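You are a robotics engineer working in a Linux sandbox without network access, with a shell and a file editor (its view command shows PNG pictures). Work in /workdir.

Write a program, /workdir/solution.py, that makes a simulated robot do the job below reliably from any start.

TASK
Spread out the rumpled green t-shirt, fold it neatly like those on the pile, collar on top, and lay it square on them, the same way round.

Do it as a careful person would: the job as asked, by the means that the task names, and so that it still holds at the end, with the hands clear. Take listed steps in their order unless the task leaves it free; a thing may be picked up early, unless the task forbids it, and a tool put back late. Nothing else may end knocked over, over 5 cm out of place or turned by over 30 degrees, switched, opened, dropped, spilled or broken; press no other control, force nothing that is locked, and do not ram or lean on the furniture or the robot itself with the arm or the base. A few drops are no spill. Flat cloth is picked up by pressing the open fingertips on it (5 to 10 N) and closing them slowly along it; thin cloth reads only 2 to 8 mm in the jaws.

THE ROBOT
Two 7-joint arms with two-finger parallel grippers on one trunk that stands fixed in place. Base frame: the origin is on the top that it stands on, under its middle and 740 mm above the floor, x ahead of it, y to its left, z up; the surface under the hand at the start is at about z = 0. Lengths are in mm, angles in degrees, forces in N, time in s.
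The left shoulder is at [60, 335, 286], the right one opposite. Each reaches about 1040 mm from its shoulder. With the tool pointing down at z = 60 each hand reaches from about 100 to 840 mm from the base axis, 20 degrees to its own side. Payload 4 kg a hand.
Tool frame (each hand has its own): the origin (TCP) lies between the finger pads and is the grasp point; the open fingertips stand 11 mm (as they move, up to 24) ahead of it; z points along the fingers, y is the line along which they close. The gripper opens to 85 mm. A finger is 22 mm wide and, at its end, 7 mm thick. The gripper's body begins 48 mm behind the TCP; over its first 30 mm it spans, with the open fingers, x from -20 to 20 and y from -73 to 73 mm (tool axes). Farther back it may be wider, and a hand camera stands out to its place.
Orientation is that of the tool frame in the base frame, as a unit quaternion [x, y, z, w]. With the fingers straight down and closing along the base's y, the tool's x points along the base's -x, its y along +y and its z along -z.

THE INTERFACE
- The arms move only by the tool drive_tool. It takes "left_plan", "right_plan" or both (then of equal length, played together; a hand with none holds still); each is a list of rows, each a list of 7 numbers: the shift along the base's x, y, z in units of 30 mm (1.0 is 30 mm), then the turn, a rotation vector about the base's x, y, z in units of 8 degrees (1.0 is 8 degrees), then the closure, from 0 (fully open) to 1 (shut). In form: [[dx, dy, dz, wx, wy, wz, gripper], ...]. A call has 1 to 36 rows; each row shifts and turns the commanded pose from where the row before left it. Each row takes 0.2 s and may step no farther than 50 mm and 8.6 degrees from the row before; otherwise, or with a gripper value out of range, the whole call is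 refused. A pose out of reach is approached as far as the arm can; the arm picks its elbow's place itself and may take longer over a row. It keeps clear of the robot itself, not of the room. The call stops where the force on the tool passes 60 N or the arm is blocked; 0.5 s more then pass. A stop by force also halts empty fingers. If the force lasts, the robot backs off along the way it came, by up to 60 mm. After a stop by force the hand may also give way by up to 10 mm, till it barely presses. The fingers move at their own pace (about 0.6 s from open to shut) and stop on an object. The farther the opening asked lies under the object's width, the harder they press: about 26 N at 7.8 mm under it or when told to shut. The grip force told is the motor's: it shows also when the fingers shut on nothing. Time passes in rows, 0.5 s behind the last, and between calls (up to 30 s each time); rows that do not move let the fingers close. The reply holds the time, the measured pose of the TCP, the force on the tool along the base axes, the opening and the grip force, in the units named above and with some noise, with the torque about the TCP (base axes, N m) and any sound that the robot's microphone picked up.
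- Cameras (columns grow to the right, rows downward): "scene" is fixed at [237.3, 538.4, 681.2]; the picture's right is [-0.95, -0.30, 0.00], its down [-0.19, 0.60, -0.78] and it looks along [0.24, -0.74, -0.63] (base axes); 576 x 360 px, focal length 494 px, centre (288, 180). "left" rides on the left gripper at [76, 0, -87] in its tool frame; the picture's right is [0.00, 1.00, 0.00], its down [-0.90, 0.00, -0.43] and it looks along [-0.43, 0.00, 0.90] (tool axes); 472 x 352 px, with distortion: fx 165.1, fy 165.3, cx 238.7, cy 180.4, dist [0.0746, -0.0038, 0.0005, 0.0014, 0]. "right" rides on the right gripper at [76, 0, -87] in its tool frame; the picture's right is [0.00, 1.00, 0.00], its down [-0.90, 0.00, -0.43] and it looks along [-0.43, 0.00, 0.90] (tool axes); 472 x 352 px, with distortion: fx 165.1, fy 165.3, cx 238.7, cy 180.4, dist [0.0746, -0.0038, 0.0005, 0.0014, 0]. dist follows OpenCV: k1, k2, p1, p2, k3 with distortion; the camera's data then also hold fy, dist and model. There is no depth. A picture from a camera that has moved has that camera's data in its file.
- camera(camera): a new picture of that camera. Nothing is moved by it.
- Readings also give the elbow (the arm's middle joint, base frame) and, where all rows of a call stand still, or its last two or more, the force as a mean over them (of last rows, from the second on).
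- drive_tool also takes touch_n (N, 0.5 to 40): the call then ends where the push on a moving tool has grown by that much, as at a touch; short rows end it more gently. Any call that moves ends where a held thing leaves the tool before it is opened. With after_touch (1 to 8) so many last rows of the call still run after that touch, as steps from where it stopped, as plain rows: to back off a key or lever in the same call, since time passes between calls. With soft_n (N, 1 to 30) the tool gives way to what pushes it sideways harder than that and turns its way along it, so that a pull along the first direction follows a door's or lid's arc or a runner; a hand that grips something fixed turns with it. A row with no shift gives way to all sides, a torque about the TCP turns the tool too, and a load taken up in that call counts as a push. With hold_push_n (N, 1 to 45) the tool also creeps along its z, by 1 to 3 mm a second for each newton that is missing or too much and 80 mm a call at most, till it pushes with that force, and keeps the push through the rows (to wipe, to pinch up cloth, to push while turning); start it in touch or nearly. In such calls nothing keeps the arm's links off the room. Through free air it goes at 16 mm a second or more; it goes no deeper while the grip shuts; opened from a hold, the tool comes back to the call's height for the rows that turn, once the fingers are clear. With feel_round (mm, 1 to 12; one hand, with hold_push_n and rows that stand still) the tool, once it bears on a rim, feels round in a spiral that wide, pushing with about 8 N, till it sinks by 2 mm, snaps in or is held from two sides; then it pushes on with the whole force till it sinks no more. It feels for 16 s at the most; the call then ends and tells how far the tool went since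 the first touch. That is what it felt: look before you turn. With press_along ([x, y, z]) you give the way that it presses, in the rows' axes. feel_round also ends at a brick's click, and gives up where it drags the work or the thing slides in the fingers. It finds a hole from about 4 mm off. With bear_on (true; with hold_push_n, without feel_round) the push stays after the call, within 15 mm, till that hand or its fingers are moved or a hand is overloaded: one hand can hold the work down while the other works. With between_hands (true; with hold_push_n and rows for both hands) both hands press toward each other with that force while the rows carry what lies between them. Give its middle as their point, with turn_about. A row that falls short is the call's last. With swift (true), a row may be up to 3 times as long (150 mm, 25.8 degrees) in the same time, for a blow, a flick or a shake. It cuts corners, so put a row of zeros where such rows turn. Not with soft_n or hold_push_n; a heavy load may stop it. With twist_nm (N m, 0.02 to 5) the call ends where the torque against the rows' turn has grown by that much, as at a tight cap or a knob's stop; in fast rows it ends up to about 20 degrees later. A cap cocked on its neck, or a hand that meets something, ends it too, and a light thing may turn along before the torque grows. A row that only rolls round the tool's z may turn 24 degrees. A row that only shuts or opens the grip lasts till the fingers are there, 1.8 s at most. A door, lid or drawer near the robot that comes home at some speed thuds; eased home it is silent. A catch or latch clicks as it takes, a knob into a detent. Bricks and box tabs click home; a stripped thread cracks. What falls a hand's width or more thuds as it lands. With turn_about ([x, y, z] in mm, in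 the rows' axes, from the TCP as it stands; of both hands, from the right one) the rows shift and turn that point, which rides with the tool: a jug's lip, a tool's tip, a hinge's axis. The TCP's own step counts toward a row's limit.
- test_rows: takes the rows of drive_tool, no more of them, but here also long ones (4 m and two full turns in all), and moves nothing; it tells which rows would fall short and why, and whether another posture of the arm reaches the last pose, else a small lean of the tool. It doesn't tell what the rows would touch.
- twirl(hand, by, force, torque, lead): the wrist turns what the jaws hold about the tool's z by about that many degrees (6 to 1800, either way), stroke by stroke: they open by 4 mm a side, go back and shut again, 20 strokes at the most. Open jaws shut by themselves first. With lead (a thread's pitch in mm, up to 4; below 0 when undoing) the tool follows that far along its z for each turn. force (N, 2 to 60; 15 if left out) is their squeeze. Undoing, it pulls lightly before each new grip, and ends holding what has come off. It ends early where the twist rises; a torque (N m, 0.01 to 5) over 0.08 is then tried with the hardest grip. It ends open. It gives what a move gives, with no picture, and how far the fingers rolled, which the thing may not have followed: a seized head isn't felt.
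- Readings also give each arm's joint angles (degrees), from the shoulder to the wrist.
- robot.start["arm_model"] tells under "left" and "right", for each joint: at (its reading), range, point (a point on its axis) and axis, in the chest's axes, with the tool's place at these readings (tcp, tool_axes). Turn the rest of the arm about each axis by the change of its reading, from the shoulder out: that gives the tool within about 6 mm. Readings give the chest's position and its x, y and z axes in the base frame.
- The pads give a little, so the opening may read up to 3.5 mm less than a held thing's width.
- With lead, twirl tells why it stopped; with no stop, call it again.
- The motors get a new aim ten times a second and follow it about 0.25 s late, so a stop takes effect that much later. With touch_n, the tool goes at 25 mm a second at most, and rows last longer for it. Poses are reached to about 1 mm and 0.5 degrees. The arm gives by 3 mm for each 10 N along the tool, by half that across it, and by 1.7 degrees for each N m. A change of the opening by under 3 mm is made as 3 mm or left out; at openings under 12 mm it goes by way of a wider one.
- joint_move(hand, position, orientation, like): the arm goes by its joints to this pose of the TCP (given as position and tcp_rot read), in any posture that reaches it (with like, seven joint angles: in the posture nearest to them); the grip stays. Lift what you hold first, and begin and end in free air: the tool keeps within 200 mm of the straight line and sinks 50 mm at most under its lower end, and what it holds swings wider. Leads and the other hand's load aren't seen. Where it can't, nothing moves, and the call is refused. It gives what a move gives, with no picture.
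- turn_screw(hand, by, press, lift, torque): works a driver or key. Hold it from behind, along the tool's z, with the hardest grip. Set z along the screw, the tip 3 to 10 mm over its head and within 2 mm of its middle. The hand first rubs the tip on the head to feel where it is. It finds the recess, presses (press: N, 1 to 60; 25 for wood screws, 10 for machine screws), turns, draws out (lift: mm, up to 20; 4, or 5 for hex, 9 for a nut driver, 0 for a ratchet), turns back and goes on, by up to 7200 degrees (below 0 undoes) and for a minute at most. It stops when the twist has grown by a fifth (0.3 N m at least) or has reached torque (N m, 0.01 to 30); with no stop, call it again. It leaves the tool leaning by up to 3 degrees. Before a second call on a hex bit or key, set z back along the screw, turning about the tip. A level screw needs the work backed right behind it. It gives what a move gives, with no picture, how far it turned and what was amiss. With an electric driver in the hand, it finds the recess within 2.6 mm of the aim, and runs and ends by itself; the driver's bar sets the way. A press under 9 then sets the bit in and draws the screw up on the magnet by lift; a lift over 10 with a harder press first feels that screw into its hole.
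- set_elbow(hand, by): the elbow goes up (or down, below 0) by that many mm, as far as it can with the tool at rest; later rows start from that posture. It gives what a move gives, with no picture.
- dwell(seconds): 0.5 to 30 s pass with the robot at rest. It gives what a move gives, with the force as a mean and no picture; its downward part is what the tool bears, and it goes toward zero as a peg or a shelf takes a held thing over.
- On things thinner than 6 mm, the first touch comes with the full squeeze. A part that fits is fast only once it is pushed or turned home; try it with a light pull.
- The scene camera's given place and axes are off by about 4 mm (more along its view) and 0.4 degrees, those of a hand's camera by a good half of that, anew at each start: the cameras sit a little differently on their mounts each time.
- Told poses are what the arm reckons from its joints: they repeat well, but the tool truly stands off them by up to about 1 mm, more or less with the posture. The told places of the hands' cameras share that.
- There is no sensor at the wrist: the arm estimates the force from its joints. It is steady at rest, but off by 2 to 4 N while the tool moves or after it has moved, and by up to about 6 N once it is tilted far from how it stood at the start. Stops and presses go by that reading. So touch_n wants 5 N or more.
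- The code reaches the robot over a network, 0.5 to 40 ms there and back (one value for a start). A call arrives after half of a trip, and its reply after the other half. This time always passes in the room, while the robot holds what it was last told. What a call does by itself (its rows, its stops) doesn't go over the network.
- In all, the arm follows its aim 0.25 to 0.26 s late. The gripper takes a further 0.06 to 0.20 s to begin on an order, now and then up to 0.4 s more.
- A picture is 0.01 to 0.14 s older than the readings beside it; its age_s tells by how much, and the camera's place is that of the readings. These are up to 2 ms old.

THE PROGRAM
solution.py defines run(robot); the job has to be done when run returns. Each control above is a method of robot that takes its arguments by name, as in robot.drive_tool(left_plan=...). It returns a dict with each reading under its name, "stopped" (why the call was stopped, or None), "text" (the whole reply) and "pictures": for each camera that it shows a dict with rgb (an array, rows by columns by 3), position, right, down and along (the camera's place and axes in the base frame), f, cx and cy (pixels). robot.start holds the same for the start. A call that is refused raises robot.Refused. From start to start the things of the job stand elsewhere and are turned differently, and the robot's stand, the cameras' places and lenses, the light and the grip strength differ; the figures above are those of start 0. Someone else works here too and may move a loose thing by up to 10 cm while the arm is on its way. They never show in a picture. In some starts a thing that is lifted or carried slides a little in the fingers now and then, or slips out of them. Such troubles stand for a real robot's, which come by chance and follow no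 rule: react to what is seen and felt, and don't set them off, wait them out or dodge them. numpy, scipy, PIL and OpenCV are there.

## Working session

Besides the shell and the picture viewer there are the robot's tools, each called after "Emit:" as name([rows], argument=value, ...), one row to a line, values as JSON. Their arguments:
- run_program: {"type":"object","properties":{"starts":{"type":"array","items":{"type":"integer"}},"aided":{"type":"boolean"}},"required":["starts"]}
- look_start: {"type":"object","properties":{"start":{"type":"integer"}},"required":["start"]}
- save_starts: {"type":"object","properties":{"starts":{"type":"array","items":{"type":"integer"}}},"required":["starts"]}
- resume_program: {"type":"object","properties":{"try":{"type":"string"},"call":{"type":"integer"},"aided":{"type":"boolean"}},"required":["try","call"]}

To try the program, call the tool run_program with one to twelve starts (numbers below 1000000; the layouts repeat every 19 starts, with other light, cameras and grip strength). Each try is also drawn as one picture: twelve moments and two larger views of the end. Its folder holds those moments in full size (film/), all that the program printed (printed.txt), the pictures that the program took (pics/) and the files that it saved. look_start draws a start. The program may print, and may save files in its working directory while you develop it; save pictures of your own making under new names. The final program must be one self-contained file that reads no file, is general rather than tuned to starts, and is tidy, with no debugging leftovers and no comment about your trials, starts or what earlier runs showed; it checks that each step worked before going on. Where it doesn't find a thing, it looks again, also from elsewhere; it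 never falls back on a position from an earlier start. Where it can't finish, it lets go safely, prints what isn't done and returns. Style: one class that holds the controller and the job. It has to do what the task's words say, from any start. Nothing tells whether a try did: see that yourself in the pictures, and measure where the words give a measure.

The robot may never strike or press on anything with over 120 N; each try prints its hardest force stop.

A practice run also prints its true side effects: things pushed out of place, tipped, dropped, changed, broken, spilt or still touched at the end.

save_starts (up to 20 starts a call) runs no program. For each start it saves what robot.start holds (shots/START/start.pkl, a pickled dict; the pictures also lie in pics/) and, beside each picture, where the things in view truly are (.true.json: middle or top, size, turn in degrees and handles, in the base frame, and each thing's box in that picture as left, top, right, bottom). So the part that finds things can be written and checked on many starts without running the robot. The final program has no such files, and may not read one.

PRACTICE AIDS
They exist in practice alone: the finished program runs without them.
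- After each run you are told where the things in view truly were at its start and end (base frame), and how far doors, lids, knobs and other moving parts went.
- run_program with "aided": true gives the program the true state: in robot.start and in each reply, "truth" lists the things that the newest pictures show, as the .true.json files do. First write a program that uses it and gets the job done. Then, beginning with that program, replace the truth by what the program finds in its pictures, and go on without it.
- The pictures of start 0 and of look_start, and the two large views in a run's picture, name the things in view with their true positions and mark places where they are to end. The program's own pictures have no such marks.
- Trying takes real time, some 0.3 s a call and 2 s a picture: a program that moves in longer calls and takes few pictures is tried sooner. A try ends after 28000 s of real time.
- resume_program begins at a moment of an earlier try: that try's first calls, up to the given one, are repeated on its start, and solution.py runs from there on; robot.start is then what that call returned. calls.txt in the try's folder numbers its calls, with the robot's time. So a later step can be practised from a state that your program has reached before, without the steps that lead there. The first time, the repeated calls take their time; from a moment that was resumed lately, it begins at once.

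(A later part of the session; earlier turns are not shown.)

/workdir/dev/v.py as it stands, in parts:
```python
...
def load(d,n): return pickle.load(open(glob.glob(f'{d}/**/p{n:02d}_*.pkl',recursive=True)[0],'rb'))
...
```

```bash
cd /workdir; sed -n 1,420p dev/core_037.py
```

```text
"""Spreads a rumpled t-shirt, folds it like those on the pile and lays it on them.

Points on the table are complex numbers x + iy (mm, base frame). A frame is a pair
(origin, axis); in a shirt's frame the origin lies between the collar points, the real
part runs from the hem toward the collar and the imaginary part across the body.
A hand's pose is [x, y, z, lean x, lean y, yaw, opening].
"""
import itertools
import re

import cv2
import numpy as np
from scipy import ndimage
from scipy.spatial import cKDTree
from scipy.spatial.transform import Rotation

HANDS = ('left', 'right')
SIDE = {'left': 1, 'right': -1}
SHOULDER = {'left': 60 + 335j, 'right': 60 - 335j}
POST = -10 + 0j
SHOULDER_Z, UPPER_ARM, FOREARM, WRIST = 286, 420, 314, 310
DOWN = Rotation.from_quat([0, 1, 0, 0])
KEEP = np.nan
PILE_Z = 28.0

CELL = 2.0
MAP_X, MAP_Y = np.arange(-20, 860, CELL), np.arange(-860, 680, CELL)
MAP = MAP_X[:, None] + 1j * MAP_Y
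FINGERS = np.array([(0, 270), (126, 234), (165, 198), (191, 198), (191, 235), (174, 281),
                    (308, 281), (291, 235), (291, 197), (317, 197), (356, 234), (472, 270),
                    (472, 352), (0, 352)])

# Half the outline of a flat t-shirt, from the middle of the collar to that of the hem,
# and how telling each stretch of it is.
OUTLINE = np.array([-27, -21 + 40j, 74j, -18 + 85j, -66 + 205j, -170 + 368j, -299 + 284j,
                    -276 + 228j, -700 + 238j, -700])
TELLING = (3, 3, 3, 1.5, 1.2, 1.2, 1.5, 0.4, 0.3)
BODY, PICTURE, LETTERING = 235, -221, -305


class Setback(Exception):
    """A step did not work out."""


def heading(degrees):
    return np.exp(1j * np.radians(degrees))


def bearing(vector):
    return np.degrees(np.angle(vector))


def unit(vector):
    return vector / np.maximum(np.abs(vector), 1e-9)


def pairs(points):
    return np.stack([np.real(points), np.imag(points)], -1)


def attitude(pose):
    lean = Rotation.from_rotvec([-pose[4], pose[3], 0], degrees=True)
    return lean * Rotation.from_euler('z', pose[5], degrees=True) * DOWN


class ShirtFolder:
    def __init__(self, robot):
        self.robot = robot
        self.reading = robot.start
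        self.aim = {}
        for hand in HANDS:
            self.take_over(hand)
        self.wall = 680.0
        self.pile = None
        self.pile_size = None
        self.folded = set()

    # ------------------------------------------------------------------ moving

    def take_over(self, hand):
        """Makes the measured pose the one from which the next move starts."""
        turn = Rotation.from_quat(self.reading[hand + '_tcp_rot'])
        up = -turn.apply([0, 0, 1])
        lean = np.degrees(np.arccos(np.clip(up[2], -1, 1))) * unit(complex(*up[:2]))
        pose = np.array([*self.reading[hand + '_position'], lean.real, lean.imag, 0, 0])
        yaw = (attitude(pose).inv() * turn).as_rotvec(degrees=True)[2] * -1
        if hand in self.aim:
            near, pose[6] = self.aim[hand][5:]
        else:
            roll = 165 - self.reading[hand + '_joint angles'][6]
            near = bearing(complex(*pose[:2]) - SHOULDER[hand]) + SIDE[hand] * roll
            width = self.reading[hand + '_width']
            pose[6] = min(width, 85) if width > 12 else 0
        pose[5] = yaw + 360 * round((near - yaw) / 360)
        self.aim[hand] = pose

    def pose(self, hand, spot, z, yaw, wish=0, level=False, width=KEEP):
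        """A pose at a point, with the lean nearest to the wish that the arm takes at ease.

        With level, both fingertips stay at one height.
        """
        steps = np.arange(-80, 81, 2.5)
        leans = steps[abs(steps) <= 50] if level else (steps[:, None] + 1j * steps).ravel()
        leans = leans * heading(yaw)
        tilt = np.radians(abs(leans))
        up = np.c_[pairs(unit(leans) * np.sin(tilt)), np.cos(tilt)]
        wrist = spot + WRIST * unit(leans) * np.sin(tilt)
        arm = np.c_[pairs(wrist - SHOULDER[hand]), z + WRIST * np.cos(tilt) - SHOULDER_Z]
        reach = np.linalg.norm(arm, axis=1)
        line = arm / reach[:, None]
        rise = [0, 0, 1] - line * line[:, 2:]
        rise /= np.linalg.norm(rise, axis=1)[:, None] + 1e-9
        foot = (UPPER_ARM ** 2 - FOREARM ** 2 + reach ** 2) / (2 * reach)
        height = np.sqrt(np.maximum(UPPER_ARM ** 2 - foot ** 2, 0))
        forearm = line * foot[:, None] + rise * height[:, None] - arm
        cosine = np.sum(forearm * up, 1) / np.linalg.norm(forearm, axis=1)
        under = -76 * (heading(yaw) * np.conj(unit(leans))).real
        camera = (spot - 76 * heading(yaw)
                  + unit(leans) * (87 * np.sin(tilt) - under * (1 - np.cos(tilt))))
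        strains = (270 - abs(wrist - SHOULDER[hand]),
                   reach - 695,
                   5 * (np.degrees(np.arccos(np.clip(cosine, -1, 1))) - 103),
                   190 - abs(wrist - POST),
                   205 - abs(wrist - np.conj(SHOULDER[hand])),
                   2 * (wrist.real + 85 - self.wall),
                   3 * (camera.real + 50 - self.wall),
                   5 * (68 - (24 if level else z) - 87 * np.cos(tilt) + under * np.sin(tilt)),
                   20 * (abs(leans) - 80))
        lean = leans[np.argmin(abs(leans - wish) + 2 * np.maximum(strains, 0).sum(0))]
        return np.array([*pairs(spot), z, *pairs(lean), yaw, width])

    def drive(self, **arguments):
        self.reading = self.robot.drive_tool(**arguments)
        return self.reading['stopped']

    def tracks(self, way, step, turn):
        """The poses, row by row, through waypoints: dicts of poses by hand, empty to pause."""
        tracks = {hand: [self.aim[hand]] for hand in HANDS if any(hand in w for w in way)}
        for waypoint in way:
            changes = {hand: np.nan_to_num(waypoint.get(hand, KEEP) - track[-1])
                       for hand, track in tracks.items()}
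            count = 1
            for change in changes.values():
                count = max(count, np.linalg.norm(change[:3]) / step,
                            (np.linalg.norm(change[3:5]) + abs(change[5])) / turn)
            count = int(np.ceil(count))
            for hand, track in tracks.items():
                start = track[-1]
                track += [start + changes[hand] * (i + 1) / count for i in range(count)]
        return tracks

    @staticmethod
    def plans(tracks):
        return {hand + '_plan': [
            np.r_[(b[:3] - a[:3]) / 30,
                  (attitude(b) * attitude(a).inv()).as_rotvec(degrees=True) / 8,
                  np.clip(1 - b[6] / 85, 0, 1)].tolist() for a, b in zip(track, track[1:])]
            for hand, track in tracks.items()}

    def feasible(self, way):
        try:
            reply = self.robot.test_rows(**self.plans(self.tracks(way, 2000, 100)))
        except self.robot.Refused:
            return False
        return 'fall short' not in reply['text']

    def move(self, *way, step=45.0):
        tracks = self.tracks(way, step, 8.2)
        rows = [dict(zip(tracks, poses)) for poses in zip(*tracks.values())][1:]
        while rows:
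            rows = rows[self.follow(rows[:32]):]

    def follow(self, rows):
        """Plays one call's worth of rows and returns how many of them are done."""
        tracks = self.tracks(rows, 48, 8.4)
        held = [hand for hand in tracks if self.aim[hand][6] == rows[-1][hand][6] == 0]
        trouble = self.drive(**self.plans(tracks))
        early = re.search(r'(?:the arm can:|stopped in) row (\d+)', self.reading['text'])
        total = len(next(iter(tracks.values()))) - 1
        row = int(early[1]) if early else total
        if trouble and 'left the tool' in trouble and all(map(self.holds, held)):
            trouble = None
        for hand, track in tracks.items():
            self.aim[hand] = track[row]
            off = np.linalg.norm(track[row][:3] - self.reading[hand + '_position'])
            turn = attitude(track[row]).inv() * Rotation.from_quat(self.reading[hand + '_tcp_rot'])
            if not trouble and (off > 50 or turn.magnitude() > 0.3):
                trouble = f'the {hand} hand fell short of {track[row][:6].round()}'
            if trouble or early:
                self.take_over(hand)
        if trouble:
            raise Setback(trouble)
        return max(row - total + len(rows), 1)

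    def spot(self, hand):
        return complex(*self.aim[hand][:2])

    @staticmethod
    def altered(z=KEEP, width=KEEP):
        return np.array([KEEP, KEEP, z, KEEP, KEEP, KEEP, width])

    def reset_shoulders(self):
        """Brings an arm whose elbow has gone over its shoulder back to the usual posture."""
        for hand in HANDS:
            joints = np.array(self.reading[hand + '_joint angles'])
            if abs(joints[0]) > (60 if joints[1] < 0 else 120):
                joints[[0, 1, 2, 4]] = -10, 20, -35, 10
                try:
                    self.reading = self.robot.joint_move(
                        hand=hand, position=self.aim[hand][:3].tolist(), like=joints.tolist(),
                        orientation=attitude(self.aim[hand]).as_quat().tolist())
                except self.robot.Refused:
                    continue
                self.take_over(hand)

    def rehearse(self, grips, routes, width, start):
        """Finds a route, and a way round for each hand, that the arms can follow to its end.

        A grip is (spot, direction of the pleat, wished lean); a stop of a route gives each
        hand (spot, z, turn since the grip, wished lean). Returns the waypoints: over the grips,
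        on them, and those of the route.
        """
        for hand in HANDS:
            if hand not in grips:
                self.move({hand: self.vantage(hand, complex(400, 480 * SIDE[hand]))})
        self.reset_shoulders()
        choices = []
        for hand, (spot, pleat, _) in grips.items():
            turns = [0] + [stop[hand][2] for stop in routes[0]]
            middle = (np.clip(bearing(spot - SHOULDER[hand]), -45, 45) + SIDE[hand] * 160
                      - (min(turns) + max(turns)) / 2)
            yaws = bearing(pleat) + 180 * np.arange(-3, 4)
            backs = np.cos(np.radians(yaws + turns[-1])) < -0.3
            cramped = routes[0][-1][hand][0].real > self.wall - 150
            choices.append(yaws[np.argsort(abs(yaws - middle) + 170 * backs * cramped)[:2]])
        for *choice, route in itertools.product(*choices, routes):
            yaws = dict(zip(grips, choice))
            down = {hand: self.pose(hand, spot, start, yaws[hand], wish, True,
                                    width[hand] if isinstance(width, dict) else width)
                    for hand, (spot, _, wish) in grips.items()}
            way = [{hand: pose + [0, 0, 85, 0, 0, 0, 0] for hand, pose in down.items()}, down]
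            way += [{hand: self.pose(hand, spot, z, yaws[hand] + turn, wish)
                     for hand, (spot, z, turn, wish) in stop.items()} for stop in route]
            if self.feasible(way):
                return way
        raise Setback('the arms cannot follow the route')

    def pinch(self, above, down, push=9.0):
        """Pinches up cloth, and tries again with a hand that got none."""
        self.move(above, {hand: pose + [0, 0, 12, 0, 0, 0, 0] for hand, pose in down.items()}, down)
        for _ in range(3):
            self.squeeze(down, push)
            down = {hand: pose + [0, 0, 0, 0, 0, 0, 6] for hand, pose in down.items()
                    if not self.holds(hand, 1.4)}
            if not down:
                return
            self.move({hand: self.altered(z=pose[2] + 8) for hand, pose in down.items()},
                      {hand: pose + [0, 0, 8, 0, 0, 0, 0] for hand, pose in down.items()}, down)
        raise Setback('the fingers get no cloth')

    def press(self, hands, push):
        """Lets the open fingertips sink onto the cloth till they bear on it."""
        for _ in range(6):
            before = {hand: self.reading[hand + '_position'][2] for hand in hands}
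            stopped = self.drive(hold_push_n=push, press_along=[0, 0, -1], **{
                hand + '_plan': [[0] * 6 + [1 - self.aim[hand][6] / 85]] * 6 for hand in hands})
            if stopped or all(self.reading[hand + '_contact_force'][2] > push - 1.5
                              or before[hand] - self.reading[hand + '_position'][2] < 1
                              for hand in hands):
                break

    def squeeze(self, hands, push):
        self.press(hands, push)
        plans = {}
        for hand in hands:
            closures = np.linspace(1 - self.aim[hand][6] / 85, 1, 7).tolist() + [1]
            plans[hand + '_plan'] = [[0] * 6 + [value] for value in closures]
        stopped = self.drive(**plans, hold_push_n=push, press_along=[0, 0, -1])
        for hand in hands:
            self.aim[hand][6] = 0
            self.take_over(hand)
            self.aim[hand][2] -= 0 if stopped else 2
        if stopped:
            self.move({hand: self.altered(width=0) for hand in hands}, {})

    def holds(self, hand, least=0.9):
        return self.aim[hand][6] == 0 and least < self.reading[hand + '_width'] < 25

    def release(self, hands=HANDS, width=36.0):
        self.move({hand: self.altered(width=width) for hand in hands}, {},
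                  {hand: self.altered(z=self.aim[hand][2] + 100) for hand in hands})

    # ------------------------------------------------------------------ seeing

    @staticmethod
    def pixels(picture, spots, z):
        ray = np.dstack([spots.real, spots.imag, np.full(spots.shape, z)]) - picture['position']
        depth = np.maximum(ray @ picture['along'], 1e-3)
        x, y = ray @ picture['right'] / depth, ray @ picture['down'] / depth
        k1, k2, p1, p2, k3 = picture['dist']
        r2 = np.minimum(x * x + y * y, 4)
        radial = 1 + r2 * (k1 + r2 * (k2 + r2 * k3))
        u = picture['f'] * (x * radial + 2 * p1 * x * y + p2 * (r2 + 2 * x * x)) + picture['cx']
        v = picture['fy'] * (y * radial + p1 * (r2 + 2 * y * y) + 2 * p2 * x * y) + picture['cy']
        return (np.where(r2 < 4, u, -9).astype(np.float32),
                np.where(r2 < 4, v, -9).astype(np.float32))

    def chart(self, pictures, z=4.0):
        """Maps of green cloth, bare wood and pale things, each cell from its nearest camera."""
        nearest = np.full(MAP.shape, np.inf)
        green, wood, pale = (np.zeros(MAP.shape, bool) for _ in range(3))
        for picture in pictures:
            u, v = self.pixels(picture, MAP, z)
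            free = np.ones(picture['rgb'].shape[:2], np.uint8)
            cv2.fillPoly(free, [FINGERS], 0)
            seen = cv2.remap(free, u, v, cv2.INTER_NEAREST) > 0
            rgb = cv2.remap(picture['rgb'].astype(np.float32), u, v, cv2.INTER_LINEAR)
            r, g, b = cv2.split(cv2.GaussianBlur(rgb, (0, 0), 0.8) + 1)
            greenness, warmth = (g - r) / (g + r), (r - b) / (r + b)
            table = seen & (MAP.real > 100) & (MAP.real < 650)
            bare = table & (warmth > np.percentile(warmth[table], 85))
            bright = np.median(g[bare])
            greenness -= np.median(greenness[bare])
            warmth -= np.median(warmth[bare])
            distance = np.where(seen, abs(MAP - complex(*picture['position'][:2])), np.inf)
            better = distance < nearest
            nearest[better] = distance[better]
            green[better] = ((greenness > 0.125) & (g > 0.15 * bright))[better]
            wood[better] = ((greenness < 0.125) & (warmth > -0.12))[better]
            pale[better] = ((greenness < 0.125) & (warmth < -0.12) & (r > 0.7 * bright))[better]
        return green, wood, pale, np.isfinite(nearest)

    @staticmethod
    def blobs(green):
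        """The large patches of cloth, with the print filled in, the largest first."""
        labels, _ = ndimage.label(ndimage.binary_opening(green, iterations=2))
        areas = np.bincount(labels.ravel())[1:] * CELL ** 2
        return [ndimage.binary_fill_holes(labels == i + 1)
                for i in np.argsort(-areas) if areas[i] > 15000]

    @staticmethod
    def border(mask):
        """Points round a patch, anticlockwise and about 5 mm apart, with outward normals."""
        contours, _ = cv2.findContours(mask.astype(np.uint8), cv2.RETR_EXTERNAL,
                                       cv2.CHAIN_APPROX_NONE)
        cells = max(contours, key=len)[:, 0]
        points = ndimage.gaussian_filter1d(pairs(MAP[cells[:, 1], cells[:, 0]]), 1.5, 0,
                                           mode='wrap') @ [1, 1j]
        if np.sum((np.conj(points) * np.roll(points, -1)).imag) < 0:
            points = points[::-1]
        normals = -1j * unit(np.roll(points, -3) - np.roll(points, 3))
        return (points + normals * CELL / 2)[::2], normals[::2]

    @staticmethod
    def pattern():
        """Points along the outline of a flat t-shirt, their normals and their weights."""
        half = [(a + (b - a) * t, -1j * unit(b - a), weight)
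                for a, b, weight in zip(OUTLINE, OUTLINE[1:], TELLING)
                for t in np.arange(3, abs(b - a), 6) / abs(b - a)]
        points, normals, weights = (np.array(column) for column in zip(*half))
        return (np.r_[points, points.conj()], np.r_[normals, normals.conj()],
                np.r_[weights, weights])

    def match(self, border, frame, slack):
        """For each point of the pattern its nearest border point, and whether they agree."""
        points, normals, _ = self.pattern()
        distance, index = cKDTree(pairs(border[0])).query(pairs(frame[0] + frame[1] * points))
        facing = (border[1][index] * np.conj(frame[1] * normals)).real
        return index, (distance < slack) & (facing > 0.85)

    def fit_shirt(self, border, turns):
        """The frame in which a flat t-shirt agrees best with the border, and that agreement."""
        points, normals, weights = self.pattern()
        guesses = []
        for axis in heading(turns):
            seen, own = np.nonzero((border[1][:, None] * np.conj(axis * normals)).real > 0.95)
            origins = border[0][seen] - axis * points[own]
            votes, xs, ys = np.histogram2d(origins.real, origins.imag, 200, [(-1000, 1400)] * 2,
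                                           weights=weights[own])
            votes = ndimage.gaussian_filter(votes, 0.7)
            i, j = np.unravel_index(votes.argmax(), votes.shape)
            guesses.append((votes[i, j], complex(xs[i] + 6, ys[j] + 6), axis))
        fits = []
        for _, origin, axis in sorted(guesses, key=lambda guess: -guess[0])[:12]:
            for slack in (25, 18, 14, 10, 10):
                index, agree = self.match(border, (origin, axis), slack)
                arm, normal = axis * points[agree], axis * normals[agree]
                gap = ((border[0][index[agree]] - origin - arm) * normal.conj()).real
                slopes = np.c_[pairs(normal), (1j * arm * normal.conj()).real / 200]
                weighted = slopes.T * weights[agree]
                dx, dy, turn = np.linalg.solve(weighted @ slopes + np.eye(3), weighted @ gap)
                origin, axis = origin + complex(dx, dy), axis * np.exp(1j * turn / 200)
            agree = self.match(border, (origin, axis), 8)[1]
            fits.append((weights[agree].sum() / weights.sum(), (origin, axis)))
        return max(fits, key=lambda fit: fit[0])

    def photograph(self, hands=HANDS):
        return [self.robot.camera(camera=hand)['pictures'][hand] for hand in hands]

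    @staticmethod
    def vantage(hand, spot):
        return np.array([*pairs(spot), 430, 6, 0, 90 * SIDE[hand], 85])

    def look_from(self, spots):
        self.move({hand: self.vantage(hand, spot) for hand, spot in spots.items()})
        return self.photograph(spots)

    def survey(self, y=55.0):
        return self.look_from({hand: complex(425, y + 190 * SIDE[hand]) for hand in HANDS})

    def look_round(self):
        """Finds the wall behind the table and the pile on it."""
        pictures = self.look_from({hand: complex(425, 480 * SIDE[hand]) for hand in HANDS})
        pictures += self.survey()
        green, wood, _, _ = self.chart(pictures, 0.0)
        top = ndimage.binary_closing(green | wood, iterations=3)[:, abs(MAP_Y) < 300]
        self.wall = np.median(MAP_X[np.argmin(top | (MAP_X < 450)[:, None], axis=0)])
        self.find_pile(pictures)
        return pictures[2:]
```

```bash
cd /workdir; sed -n 420,830p dev/core_037.py
```

```text
    def find_pile(self, pictures):
        """Of the patches that show a print, the pile is the one most like a squat rectangle."""
        green, _, pale, _ = self.chart(pictures, PILE_Z)
        boxes = [self.box(mask) for mask in self.blobs(green)
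                 if (mask & pale).sum() * CELL ** 2 > 2000]
        boxes = [box for box in boxes if box[2] > 0.85 and box[1].real < 1.6 * box[1].imag]
        if not boxes:
            raise Setback('the pile is not in view')
        self.pile, self.pile_size, _ = max(boxes, key=lambda box: box[2])

    def box(self, mask):
        """The frame (middle, toward the collar), size and fill of a folded shirt."""
        points, normals = self.border(mask)
        _, (first, second), angle = cv2.minAreaRect(pairs(points).astype(np.float32))
        axis = heading(angle if first > second else angle + 90)
        for _ in range(3):
            own, facing = (points - points.mean()) / axis, normals / axis
            straight = [facing.imag > 0.9, facing.imag < -0.9]
            axis *= np.exp(1j * np.mean([np.polyfit(own[s].real, own[s].imag, 1)[0]
                                         for s in straight]))
        own = points / axis
        cells = (MAP[mask] / axis).real
        if (cells > own.real.max() - 25).sum() > (cells < own.real.min() + 25).sum():
            axis, own = -axis, -own
        high = complex(own.real.max(), np.percentile(own.imag, 97))
        low = complex(np.percentile(own.real, 3), np.percentile(own.imag, 3))
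        size = high - low
        fill = mask.sum() * CELL ** 2 / (np.ptp(own.real) * np.ptp(own.imag))
        return (axis * (high + low) / 2, axis), size, fill

    def off_pile(self, spots):
        """How far points lie outside the pile."""
        own = (spots - self.pile[0]) / self.pile[1]
        return np.maximum(abs(own.real) - self.pile_size.real / 2,
                          abs(own.imag) - self.pile_size.imag / 2)

    def see_shirt(self, pictures, z=4.0):
        """The masks of the loose shirt and of the print that shows on it."""
        green, _, pale, _ = self.chart(pictures, z)
        blobs = self.blobs(green & (self.off_pile(MAP) > 18))
        if not blobs:
            raise Setback('the shirt is not in view')
        return blobs[0], blobs[0] & pale

    @staticmethod
    def depth(mask, spots):
        """How far inside the mask points lie; below zero outside it."""
        signed = ndimage.distance_transform_edt(mask) - ndimage.distance_transform_edt(~mask)
        cells = pairs(np.atleast_1d(spots) - MAP[0, 0]).T / CELL
        return CELL * ndimage.map_coordinates(signed, cells, order=1, mode='nearest')

    # --------------------------------------------------------------- spreading

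    tries = (300, 270, 240, 205, 175, 145, 125)

    def shoulder_grip(self, mask, border, frame, side):
        """A place to hold one shoulder: (spot, outward direction, place on the flat shirt)."""
        def mirrored(point):
            return complex(point.real, side * point.imag)

        origin, axis = frame
        for across in self.tries:
            a, b = OUTLINE[4:6] if across > OUTLINE[4].imag else OUTLINE[3:5]
            along = unit(b - a)
            edge = a + along * (across - a.imag) / along.imag
            stretch = [origin + axis * mirrored(edge + along * d) for d in (-20, 0, 20)]
            own = mirrored(edge + 1j * along * (self.rw / 2 + 16))
            if np.all(abs(self.depth(mask, stretch)) < 12):
                shift = self.depth(mask, stretch[1])[0] * -1j * along
                return origin + axis * (own + mirrored(shift)), axis * mirrored(along), own
        own = mirrored(self.flap_own)
        spot, outward = self.folded_over(border, frame, own, mirrored(unit(OUTLINE[4] - OUTLINE[3])))
        return spot, outward, own

    flap_own = -82 + 165j

    def crease(self, border, frame, side):
        """The line, (point, direction), along which one shoulder is folded over the chest."""
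        own = (border[0] - frame[0]) / frame[1]
        on = (side * (border[1] / frame[1]).imag > 0.6) & (own.real < -45) & (own.real > -230)
        on &= side * own.imag > 0
        if on.sum() < 10:
            raise Setback('the fold at the shoulder does not show')
        dx, dy, x, y = cv2.fitLine(pairs(border[0][on]).astype(np.float32), cv2.DIST_HUBER, 0,
                                   0.01, 0.01).ravel()
        return complex(x, y), complex(dx, dy)

    def folded_over(self, border, frame, own, direction):
        """Where a place on the flat shirt, and a direction there, lie on the folded flap."""
        point, along = self.crease(border, frame, np.sign(own.imag))
        flat = (frame[0] + frame[1] * own - point) / along
        across = -np.sign(flat.imag) * max(abs(flat.imag) - self.roll, 35)
        return point + along * complex(flat.real, across), along ** 2 * np.conj(frame[1] * direction)

    roll = 18

    twist = {'left': (0, -36, -36, -36, -25), 'right': (0,) * 5}

    def lane(self):
        """The frame in which the shirt's body is clear of the wall and the pile."""
        edge = self.pile[0].imag + self.pile_size.imag / 2
        return complex(self.wall - 12, max(edge + OUTLINE[-2].imag + 50, 0)), 1 + 0j

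    def check_hold(self, hands=HANDS):
        for hand in hands:
            if not self.holds(hand):
                raise Setback(f'the {hand} hand has lost the cloth')

    def stretch(self, most):
        """Draws the hands apart till the cloth is taut; returns their distance across."""
        apart = unit(self.spot('left') - self.spot('right'))
        rows = int(np.ceil(most / 5))
        if rows > 0:
            step = apart * most / rows / 30
            self.drive(touch_n=6, **{
                hand + '_plan': [[*pairs(SIDE[hand] * step).tolist(), 0, 0, 0, 0, 1]] * rows
                for hand in HANDS})
            for hand in HANDS:
                self.take_over(hand)
        return abs(self.spot('left') - self.spot('right'))

    taut = 1.04
    rw = 44

    def hang_and_lay(self, grips):
        """Lifts the shirt by its shoulders and lays it down from the robot toward the wall."""
        origin, axis = self.lane()
        (left, _, own_left), (right, _, own_right) = grips.values()
        between, own = own_left - own_right, (own_left + own_right) / 2
        span = complex(between.real, abs(between.imag) * self.taut)
        loose = unit(span) * min(abs(left - right), abs(span) - 30)
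        goal = origin + axis * complex(own.real, np.sign(between.imag) * own.imag)
        high = min(own.real - OUTLINE[-1].real + 75, 700)
        turns = {hand: bearing(1j * axis * SIDE[hand] / grips[hand][1]) for hand in HANDS}

        def abreast(x, z, span=span, upright=1.0, twist=1, out=6):
            middle = goal + axis * (x - goal.real) / axis.real
            stop = {}
            for hand, side in SIDE.items():
                spot = middle + side * axis * (span - span.real * upright) / 2
                floor = PILE_Z + 50 if self.off_pile(spot) < 55 else 0
                stop[hand] = (spot, max(z + side * span.real * upright / 2, floor),
                              turns[hand] - side * self.twist[hand][twist], 1j * side * out)
            return stop

        def route(near, out):
            run = goal.real - near
            stops = [{hand: (spot, 90, 0, 18 * outward + 12j * SIDE[hand])
                      for hand, (spot, outward, _) in grips.items()},
                     abreast(470, 290, loose, twist=0, out=30), abreast(430, high, out=out),
                     abreast(near, high, out=out), abreast(near, 30 + run, out=out)]
            return stops + [
                abreast(near + run * part, 38 + run * rest, span, *rest_of)
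                for part, rest, *rest_of in ((0.33, 0.65, 1, 2, 0.8 * out), (0.68, 0.3, 0.7, 3, 25),
                                             (1, 0, 0, 4, 10))]

        apart = 18 if abs(left - right) < 230 else 0
        way = self.rehearse({hand: (spot, outward, apart * outward)
                             for hand, (spot, outward, _) in grips.items()},
                            [route(80, 65), route(80, 75), route(80, 45), route(115, 70),
                             route(150, 60)], {'left': 40, 'right': self.rw}, 33)
        self.pinch(*way[:2], 8)
        self.move(*way[2:4])
        self.check_hold()
        if self.stretch((span.imag - loose.imag) / 2) < 0.9 * span.imag:
            raise Setback('a hand has caught more than the shoulder')
        self.move(*way[4:6], {}, {}, {}, step=40)
        self.check_hold()
        self.move(*way[6:], step=40)
        self.check_hold()
        self.release()

    def relay(self, mask):
        border = self.border(mask)
        _, frame = self.fit_shirt(border, np.arange(0, 360, 5))
        found = [self.shoulder_grip(mask, border, frame, side) for side in (1, -1)]
        self.hang_and_lay(dict(zip(HANDS, sorted(found, key=lambda grip: -grip[0].imag))))

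    @staticmethod
    def imprint(pale):
        """The frame of a shirt that lies face up, from the picture and the lettering on it."""
        labels, count = ndimage.label(ndimage.binary_closing(pale, iterations=2))
        areas = np.bincount(labels.ravel())[1:] * CELL ** 2
        if not count or areas.max() < 2500:
            return None
        picture = MAP[ndimage.binary_fill_holes(labels == areas.argmax() + 1)].mean()
        letters = MAP[pale & (labels != areas.argmax() + 1) & (abs(MAP - picture) < 140)]
        if len(letters) < 40:
            return None
        up = unit(picture - letters.mean())
        axis = up * unit(np.sqrt(-np.mean(((letters - letters.mean()) / up) ** 2)))
        return picture + axis * (((letters.mean() - picture) / axis).real - LETTERING), axis

    @staticmethod
    def extent(mask, frame, side, lengths):
        """How far the cloth reaches out to one side at these places along the frame."""
        own = (MAP[mask] - frame[0]) / frame[1]
        return np.array([(side * own.imag[abs(own.real - length) < 5]).max(initial=0)
                         for length in lengths])

    def straightened(self, mask, frame):
        """The frame turned about the print to run down the middle of the body."""
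        left, right = (np.median(self.extent(mask, frame, side, (-480, -520, -560)))
                       for side in (1, -1))
        middle = (left - right) / 2
        if max(left, right) > 190:
            middle -= np.sign(middle) * max(2 * BODY - left - right, 0) / 2
        picture = frame[0] + frame[1] * PICTURE
        axis = frame[1] * unit(complex(520 + PICTURE, -middle))
        return picture - axis * PICTURE, axis

    def state(self, mask, frame, side):
        """How one side of the shirt lies."""
        body = self.extent(mask, frame, side, np.arange(-560, -340, 20))
        lengths = np.arange(-300, -100, 10)
        sleeve = self.extent(mask, frame, side, lengths)
        if side in self.folded:
            whole = np.r_[body, sleeve]
            return 'folded' if whole.min() > 90 and whole.max() < 200 else 'untidy'
        if body.min() < 170 or body.max() > 285 or sleeve.min() < 130:
            return 'untidy'
        tips = frame[0] + frame[1] * (lengths + 1j * side * sleeve)
        return 'open' if sleeve.max() > 310 or self.off_pile(tips).min() < 25 else 'sleeve in'

    def swing_out(self, mask, frame, side, width=32):
        """Takes a sleeve that lies along the body by its outer edge and turns it outward."""
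        origin, axis = frame
        hand = 'left' if side > 0 else 'right'

        def at(own):
            return origin + axis * complex(own.real, side * own.imag)

        own = (MAP[mask] - origin) / axis
        band = own[(own.real < -190) & (own.real > -262)]
        outer = band[side * band.imag > (side * band.imag).max() - 8]
        grip = complex(np.clip(outer.real.mean(), -250, -205),
                       (side * outer.imag).max() + 5 - width / 2)
        pivot = -82 + 160j
        radius = abs(grip - pivot)
        goal = pivot + (radius + 3) * unit(-172 + 335j - pivot)
        turn = side * bearing((goal - pivot) / (grip - pivot))
        stops = ((grip + 4 + 10j, 65, 0),
                 (pivot + (radius - 8) * unit(grip + goal - 2 * pivot), 70, 0.5), (goal, 40, 1))
        way = self.rehearse({hand: (at(grip), at(grip) - at(pivot), 0)},
                            [[{hand: (at(spot), z, turn * part, 0)} for spot, z, part in stops]],
                            width, 36)
        self.pinch(*way[:2], 8)
        self.move(*way[2:], step=25)
        self.release([hand])

    # ----------------------------------------------------------------- folding

    widths = (131, 125)
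    rise = 228
    inward = 203
    extra = 18

    def fold_under(self, mask, frame, side):
        """Lifts one side by its crease, so that it hangs, and lays it back under the body."""
        origin, axis = frame
        far, near = ('left', 'right') if side > 0 else ('right', 'left')
        cells = (MAP[mask] - origin) / axis
        top = cells.real[abs(side * cells.imag - self.widths[0] - 16) < 4].max()
        hem = cells.real[abs(side * cells.imag - self.widths[1]) < 20].min()
        own = {far: complex(min(top - 16, -62, self.wall - 60 - origin.real), side * self.widths[0]),
               near: complex(max(hem + 35, 125 - origin.real), side * self.widths[1])}
        pull = {far: 0.033 * (own[far] - own[near]), near: 0.033 * (own[near] - own[far])}
        wishes = {far: -10 * axis, near: 10 * axis}

        def at(inward, z, out, taut, lean):
            return {hand: (origin + axis * (own[hand] + taut * pull[hand] - 1j * side * inward),
                           z, 0, wishes[hand] + 1j * (side * out + SIDE[hand] * lean))
                    for hand in HANDS}

        stops = ((10, 60, 0, 0.2), (self.inward, 26 + self.rise, 0, 1), (35, 76, 15, 1),
                 (-self.extra, 38, 25, 1))
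        way = self.rehearse({hand: (origin + axis * own[hand], axis, wishes[hand]) for hand in HANDS},
                            [[at(*stop, lean) for stop in stops] for lean in (0, 15, 30)], 40, 33)
        self.pinch(*way[:2])
        self.folded.add(side)
        self.move(*way[2:4], {}, {}, *way[4:], step=30)
        self.check_hold()
        self.release()

    across = 85
    sw = 55
    slant = 42

    def stack(self):
        """Lifts the strip by its middle and lays it on the pile, the lower half under."""
        pictures = self.look_from({'left': complex(425, self.lane()[0].imag + 80),
                                   'right': complex(425, self.pile[0].imag)})
        self.find_pile(pictures)
        mask, pale = self.see_shirt(pictures, 10.0)
        frame = self.imprint(pale)
        if not frame:
            raise Setback('the print does not show')
        centre, toward = self.pile
        size = self.pile_size.real + 12
        lengths = np.arange(-480, -100, 10)
        middles = (self.extent(mask, frame, 1, lengths) - self.extent(mask, frame, -1, lengths)) / 2
        slope, offset = np.polyfit(lengths, middles, 1)
        fold = frame[0] + frame[1] * complex(-size, offset - slope * size)
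        axis = frame[1] * unit(complex(1, slope))
        turn, high = bearing(toward / axis), PILE_Z + size + 60
        far = centre + toward * (size / 2 + 14)
        stops = ((fold + axis * 70, 120, 0), (fold + axis * 210, 310, 0),
                 (complex(far.real, fold.imag), high, 0), (far, high, 0),
                 (far - toward * 10, high - 30, 0), (centre + toward * 6, PILE_Z + 32 + size / 2, 0.7),
                 (centre - toward * (size / 2 - 16), PILE_Z + 48, 1))
        leans = {'left': 1j * self.slant, 'right': -8j}
        for across in (self.across, 100, 115):
            grips = {hand: (fold + 1j * axis * side * across, 1j * axis, leans[hand])
                     for hand, side in SIDE.items()}
            routes = [[{hand: (spot + 1j * toward * side * (across + 4), z, turn,
                               leans[hand] + back * part * (side > 0))
                        for hand, side in SIDE.items()} for spot, z, part in stops]
                      for back in (0, 15, 30, 42)]
            try:
                way = self.rehearse(grips, routes, self.sw, 36)
                break
            except Setback:
                if across == 115:
                    raise
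        self.pinch(*way[:2])
        self.move(*way[2:6], {}, {}, {}, {}, step=35)
        self.check_hold()
        self.move(*way[6:], step=30)
        self.check_hold()
        self.release(width=30)

    def inspect(self):
        """Whether the shirt lies on the pile within its edges, the print the right way up."""
        pictures = self.look_from({'left': complex(425, self.lane()[0].imag + 80),
                                   'right': complex(425, self.pile[0].imag)})
        green, _, pale, _ = self.chart(pictures, PILE_Z + 20)
        patches = self.blobs(green)
        if len(patches) != 1:
            return False
        frame = self.imprint(patches[0] & pale)
        if not frame:
            return False
        collar = (frame[0] - self.pile[0]) / self.pile[1] - self.pile_size.real / 2
        return (self.off_pile(MAP[patches[0]]).max() < 28 and abs(collar) < 35
                and abs(bearing(frame[1] / self.pile[1])) < 10)

    # --------------------------------------------------------------------- job

    def let_go(self):
        """Puts down what the hands hold and lifts them clear."""
        holding = [hand for hand in HANDS if self.aim[hand][6] == 0]
        try:
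            if holding:
                self.move({hand: self.altered(z=min(self.aim[hand][2], 110)) for hand in holding})
        except Setback:
            pass
        self.release()

    def job(self):
        pictures = self.look_round()
        swings = 0
        for _ in range(12):
            try:
                mask, pale = self.see_shirt(pictures or self.survey(self.lane()[0].imag + 10))
                pictures = None
                frame = self.imprint(pale)
                frame = frame and self.straightened(mask, frame)
                states = {side: self.state(mask, frame, side) if frame else 'untidy'
                          for side in (1, -1)}
                self.note(states, frame)
                tucked = [side for side in states if states[side] == 'sleeve in']
                unfolded = [side for side in states if states[side] != 'folded']
                if 'untidy' in states.values():
                    swings, self.folded = 0, set()
                    self.relay(mask)
                elif tucked and swings < 3:
                    swings += 1
                    self.swing_out(mask, frame, tucked[0])
                elif unfolded:
                    self.fold_under(mask, frame, unfolded[0])
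                else:
                    self.stack()
                    return self.inspect()
            except Setback as setback:
                self.complain(setback)
                self.let_go()
        return False

    def note(self, states, frame):
        pass

    def complain(self, setback):
        print(setback)


def run(robot):
    folder = ShirtFolder(robot)
    try:
        done = folder.job()
    except Setback as setback:
        print(setback)
        done = False
    print('The shirt lies folded on the pile.' if done else
          'Not done: the shirt does not lie neatly on the pile.')
```

```bash
cd /workdir; cat dev/dbg.py; cat dev/exp_m.py; cat dev/pv.py; cat dev/fin.py; nproc; free -g
```

```text
import sys; sys.path.insert(0,'/workdir/dev')
from core import *
from mo import claim
import time
class Quit(Exception): pass
class Dev(ShirtFolder):
    def tr(s,tag,full=False):
        T=[t for t in (s.lasttruth or []) if t['name']=='green t-shirt']
        if T:
            t=T[0]; print(f"{tag} t{s.reading['t']:.0f} o{t.get('lies_open')} z{t.get('top_z'):.0f}|", np.array(t['corners'])[:,:2].astype(int).tolist() if full else '',end='')
    lasttruth=None; loud=False
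    def photograph(s,hands=HANDS):
        out=[]; hands0=list(hands)[0]
        for h in hands:
            r=s.robot.camera(camera=h); s.lasttruth=r.get('truth') if h==hands0 or any(t['name']=='green t-shirt' for t in r.get('truth') or []) else s.lasttruth; out.append(r['pictures'][h])
        return out
    def squeeze(s,grips,push):
        super().squeeze(grips,push); print(' p',*[s.reading[h+'_width'] for h in grips],end='')
    def follow(s,tracks):
        try:
            n=super().follow(tracks)
            for l in s.reading['text'].split('\n'):
                if 'short by' in l: print(' ['+l[0]+re.sub(r'.*row \d+: |at its end.*short by|degrees|the arm would meet the| mm and','',l)[:34],end='')
            if s.reading['stopped']: print(' [left]',end='')
            return n
        except Setback:
            print([l.replace('out of reach, approached as far as the arm can','')[:130] for l in s.reading['text'].split('\n') if 'short' in l]); raise
    def stretch(s,most):
        a=abs(s.spot('left')-s.spot('right')); r=super().stretch(most); print(f" st{a:.0f}>{abs(s.spot('left')-s.spot('right')):.0f}",[s.reading[h+'_contact_force'][:2] for h in HANDS] if s.loud else '',end=''); return r
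    stop_on_trouble=True
    def note(s,states,frame,mask=None):
        s.tr(' '+''.join(v[0] for v in states.values()))
        if frame: print(f'f{frame[0]:.0f} {bearing(frame[1]):.0f}',end='')
        if mask is not None:
            T=[t for t in (s.lasttruth or []) if t['name']=='green t-shirt']; L=(-100,-200,-330)
            print(' W',(s.extent(mask,frame,1,L)+s.extent(mask,frame,-1,L)).astype(int),'L',int(((MAP[mask]-frame[0])/frame[1]).real.min()),'hem',[int(((complex(*c[:2])-frame[0])/frame[1]).real) for c in T[0]['own_corners'][:2]] if T else '',end='')
        s.nn=getattr(s,'nn',0)+1
        if s.stop_on_trouble and s.nn>1 and 'untidy' in states.values(): raise Quit('untidy')
    def complain(s,e):
        print(' SB:',str(e)[:90],s.reading['t'],[s.reading[h+'_width'] for h in HANDS],end='')
        if s.stop_on_trouble: s.photograph(); raise Quit('')
    def feasible(s,way):
        r=super().feasible(way)
        return r
    def see(s,tag,y=55.,z=4.):
        m=s.see_shirt(s.survey(y),z); s.tr(' '+tag); return m
    def reset_shoulders(s):
        t=s.reading['t']; super().reset_shoulders()
        if s.reading['t']>t+.5: print(f" RS{s.reading['t']-t:.0f}",end='')
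def guard(s,f):
    import traceback,warnings; warnings.simplefilter('ignore')
    try: f()
    except Setback as e: print('SETBACK',str(e)[:90],s.reading['t'],[s.reading[h+'_width'] for h in HANDS]); s.photograph()
    except Quit as e: print(' QUIT',e)
    except Exception as e: print('ERR',repr(e)[:100],traceback.extract_tb(e.__traceback__)[-1].name)


class Dry(Dev):
    def move(s,*way,step=45): pass
    def squeeze(s,hands,push): pass
    def holds(s,h,least=0): return True
    def reset_shoulders(s): pass
    def stretch(s,most): return 999
    def feasible(s,way):
        T=s.tracks(way,2000,100)
        try: t=s.robot.test_rows(**s.plans(T))['text']
        except Exception as e: t='REF '+str(e)
        if 'every row' in t and 'short' not in t: print('ok',[int(w[5]) for w in way[1].values()],end='; '); return True
        r=re.search(r'(\w+) hand would fall short.*?\(row (\d+): ([^;]*)',t)
        print('BAD',(r[1][0]+str(int(r[2])-len(T[r[1]])+1)+r[3].replace('the arm would meet the','').replace('at its end (1 is at the shoulder)','')[:14]+str(T[r[1]][int(r[2])][:6].astype(int).tolist()).replace(' ','')) if r else t[:100],end=' ')
        return False

def resumed(robot,d):
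    from pv import runpics,setup
    o=setup(runpics('/workdir/runs/'+d)); s=Dev(robot); s.wall,s.pile,s.pile_size=o.wall,o.pile,o.pile_size; return s
def frame(s,tag):
    m,p=s.see(tag,s.lane()[0].imag+10); c,a=s.imprint(p); f=(c+221*a,a); print(f'f{f[0]:.0f} {bearing(a):.0f}',end=''); return m,f
def anchor(s,hand,spot,yaw,push=8,width=50):
    d=s.pose(hand,spot,40,yaw,0,True,width); s.move({hand:d+[0,0,80,0,0,0,0]},{hand:d})
    s.drive(**{hand+'_plan':[[0]*6+[1-width/85]]*3},hold_push_n=push,press_along=[0,0,-1],bear_on=True); s.take_over(hand)
def wipe(s,hand,a,b,yaw,push=5,width=50,wish=0):
    d=s.pose(hand,a,45,yaw,wish,True,width); s.move({hand:d+[0,0,80,0,0,0,0]},{hand:d}); n=int(abs(b-a)/12)+1; g=1-width/85
    r=s.drive(**{hand+'_plan':[[0]*6+[g]]*3+[[*pairs((b-a)/n/30).tolist(),0,0,0,0,g]]*n},hold_push_n=push,press_along=[0,0,-1]); print(' w',r,s.reading[hand+'_position'],s.reading[hand+'_contact_force'],end=''); s.take_over(hand)
    s.move({hand:s.altered(z=130)})
import sys; sys.path.insert(0,'/workdir/dev')
from dbg import *
def run(robot):
    v=claim('m'); s=Dev(robot); print('v',v,end=' ')
    c,z,a=[(141,1,85),(141,1,75),(146,0,75),(146,1,92),(141,2,85),(141,0,66)][v//2]
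    s.widths=(c-4,c); s.across=a; s.extra=15; s.slant=[42,30][v%2]
    s.rise,s.inward=[(215,190),(120,135),(150,150)][z]
    def job():
        r=s.job(); s.tr(f' end{int(r)}',True)
    guard(s,job)
import sys; sys.path.insert(0,'/workdir/dev')
from core import *
import glob, pickle, json, time, os
from v import sheet, label, ortho, mosaic, grid
class Fake:
    start=pickle.load(open('/workdir/shots/0/start.pkl','rb'))
def pic(f):
    j=json.load(open(f[:-4]+'.json')); p={k:(np.array(v) if isinstance(v,list) else v) for k,v in j.items()}
    p['rgb']=cv2.imread(f)[...,::-1].copy(); return p
def px(z,B,res): return (int(round((B[3]-z.imag)/res)),int(round((B[1]-z.real)/res)))
def dots(im,pts,B,res,col,r=1):
    for z in np.atleast_1d(pts): cv2.circle(im,px(z,B,res),r,col,-1)
def runpics(d):
    """list of (n, [pics]) grouped into consecutive calls"""
    fs=sorted(f for f in glob.glob(d+'/pics/*.png') if 'scene' not in f and not os.path.basename(f).startswith('000')); out=[]
    for f in fs:
        n=int(os.path.basename(f)[:3])
        if out and n==out[-1][0]+1 and len(out[-1][1])==1 and 'right' in f: out[-1][1].append(pic(f))
        else: out.append((n,[pic(f)]))
    return out
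def boost(im): return np.clip((im.astype(float)-20)*1.45,0,255).astype(np.uint8)
def show(run,sel,starts=None,B=(-20,780,-400,500),res=2.8,cols=6,z=5,draw=None):
    ims=[]
    for d in sorted(glob.glob(f'/workdir/runs/{run}_start*'),key=lambda d:int(d.split('start')[1])):
        st=int(d.split('start')[1])
        if starts and st not in starts: continue
        L=runpics(d)
        for i in sel:
            if -len(L)<=i<len(L):
                im=grid(boost(mosaic(L[i][1],B,z=z,res=res)),*B,res,200)
                if draw: draw(im,d,L,i,B,res)
                ims.append(label(im,f's{st} #{i}'))
    sheet(ims,cols)
def setup(L):
    s=ShirtFolder(Fake); s.look_from=lambda *a,**k: list(L[0][1]); s.survey=lambda *a: list(L[1][1]); s.look_round(); return s
def tru(st):
    return [t for t in json.load(open(f'/workdir/shots/{st%19}/pics/000_scene.true.json'))['things'] if 'neck' in t][0]
from pv import *
import sys
def endpic(d):
    L=runpics(d); return [q for l in L[-2:] for q in l[1]][-1]
def endview(d,r=1.22,z=48):
    p=endpic(d); st=int(d.split('start')[1]); T=[t for t in json.load(open(f'/workdir/shots/{st%19}/pics/000_scene.true.json'))['things'] if t['name'].startswith('folded') and t['centre'][2]>20]
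    x,y=T[0]['centre'][:2] if T else (395,-491); B=(x-220,x+220,y-195,y+195); im=boost(mosaic([p],B,z=z,res=r))
    cv2.polylines(im,[np.array([px(complex(x,y)+heading(1)*q,B,r) for q in (186+143j,186-143j,-186-143j,-186+143j)])],True,(255,0,0),1); return im
if __name__=='__main__':
    ds=[d for a in sys.argv[1:] for d in sorted(glob.glob(f'/workdir/runs/{a}*'),key=lambda d:(int(open(d+'/printed.txt').read().split()[1]) if open(d+'/printed.txt').read().startswith('v ') else 0))]
    sheet([label(endview(d),d.split('/')[-1].replace('_start',' s')+' '+open(d+'/printed.txt').read()[:4]) for d in ds],min(len(ds),6 if len(ds)>10 else 5))
2
               total        used        free      shared  buff/cache   available
Mem:               3           0           3           0           0           3
Swap:              0           0           0
```

```bash
cd /workdir/dev; python fin.py 036; cat ../runs/036_start191/printed.txt; echo; ls ../runs/036_start191 ../runs/036_start191/film; python - <<'E'
import json
T=json.load(open('/workdir/shots/0/pics/000_scene.true.json'))
print(json.dumps(T)[:3500])
E
```

```text
v 4  uu t6 o0.39 z62| xxxxxxxxxx p 5.5 6.2 st279>463  so t47 o0.85 z32| f742-0j 1 p 3.9 oo t70 o0.91 z32| f743-1j 1 p 6.2 6.2 fo t95 o0.71 z36| f736-0j -0 p 5.5 3.1 ff t121 o0.51 z38| f727-5j 1 p 5.5 7.4 end1 t156 o0.31 z81| [[518, -324], [211, -372], [212, -628], [535, -637]]
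../runs/036_start191:
calls.txt
film
film.png
pics
printed.txt
solution.py

../runs/036_start191/film:
00_0s.png
01_11s.png
02_27s.png
03_42s.png
04_54s.png
05_70s.png
06_89s.png
07_101s.png
08_115s.png
09_129s.png
10_144s.png
11_156s.png
{"time_s": 0.0, "things": [{"name": "green t-shirt", "centre": [368.0, 57.0, 9.0], "corners": [[376.0, 293.0, 30.0], [155.0, -22.0, 12.0], [314.0, -234.0, 2.0], [612.0, 88.0, 8.0]], "top_z": 62.0, "own_corners": [[257.0, -39.0, 10.0], [419.0, -54.0, 38.0], [339.0, -225.0, 1.0], [268.0, 67.0, 7.0]], "lies_open": 0.39, "neck": [598.0, 60.0, 2.0], "box": [160, 205, 439, 360]}, {"name": "folded green t-shirt", "centre": [345.0, -491.0, 29.0], "size": [286.0, 372.0, 20.0], "yaw": -89.0, "tilt": 0, "foot_top_z": [20.0, 39.0], "box": [297, 90, 454, 173]}, {"name": "folded green t-shirt", "centre": [363.0, -498.0, 9.0], "size": [286.0, 372.0, 20.0], "yaw": -91.0, "tilt": 0, "foot_top_z": [-4.0, 22.0], "box": [295, 107, 442, 180]}]}
```

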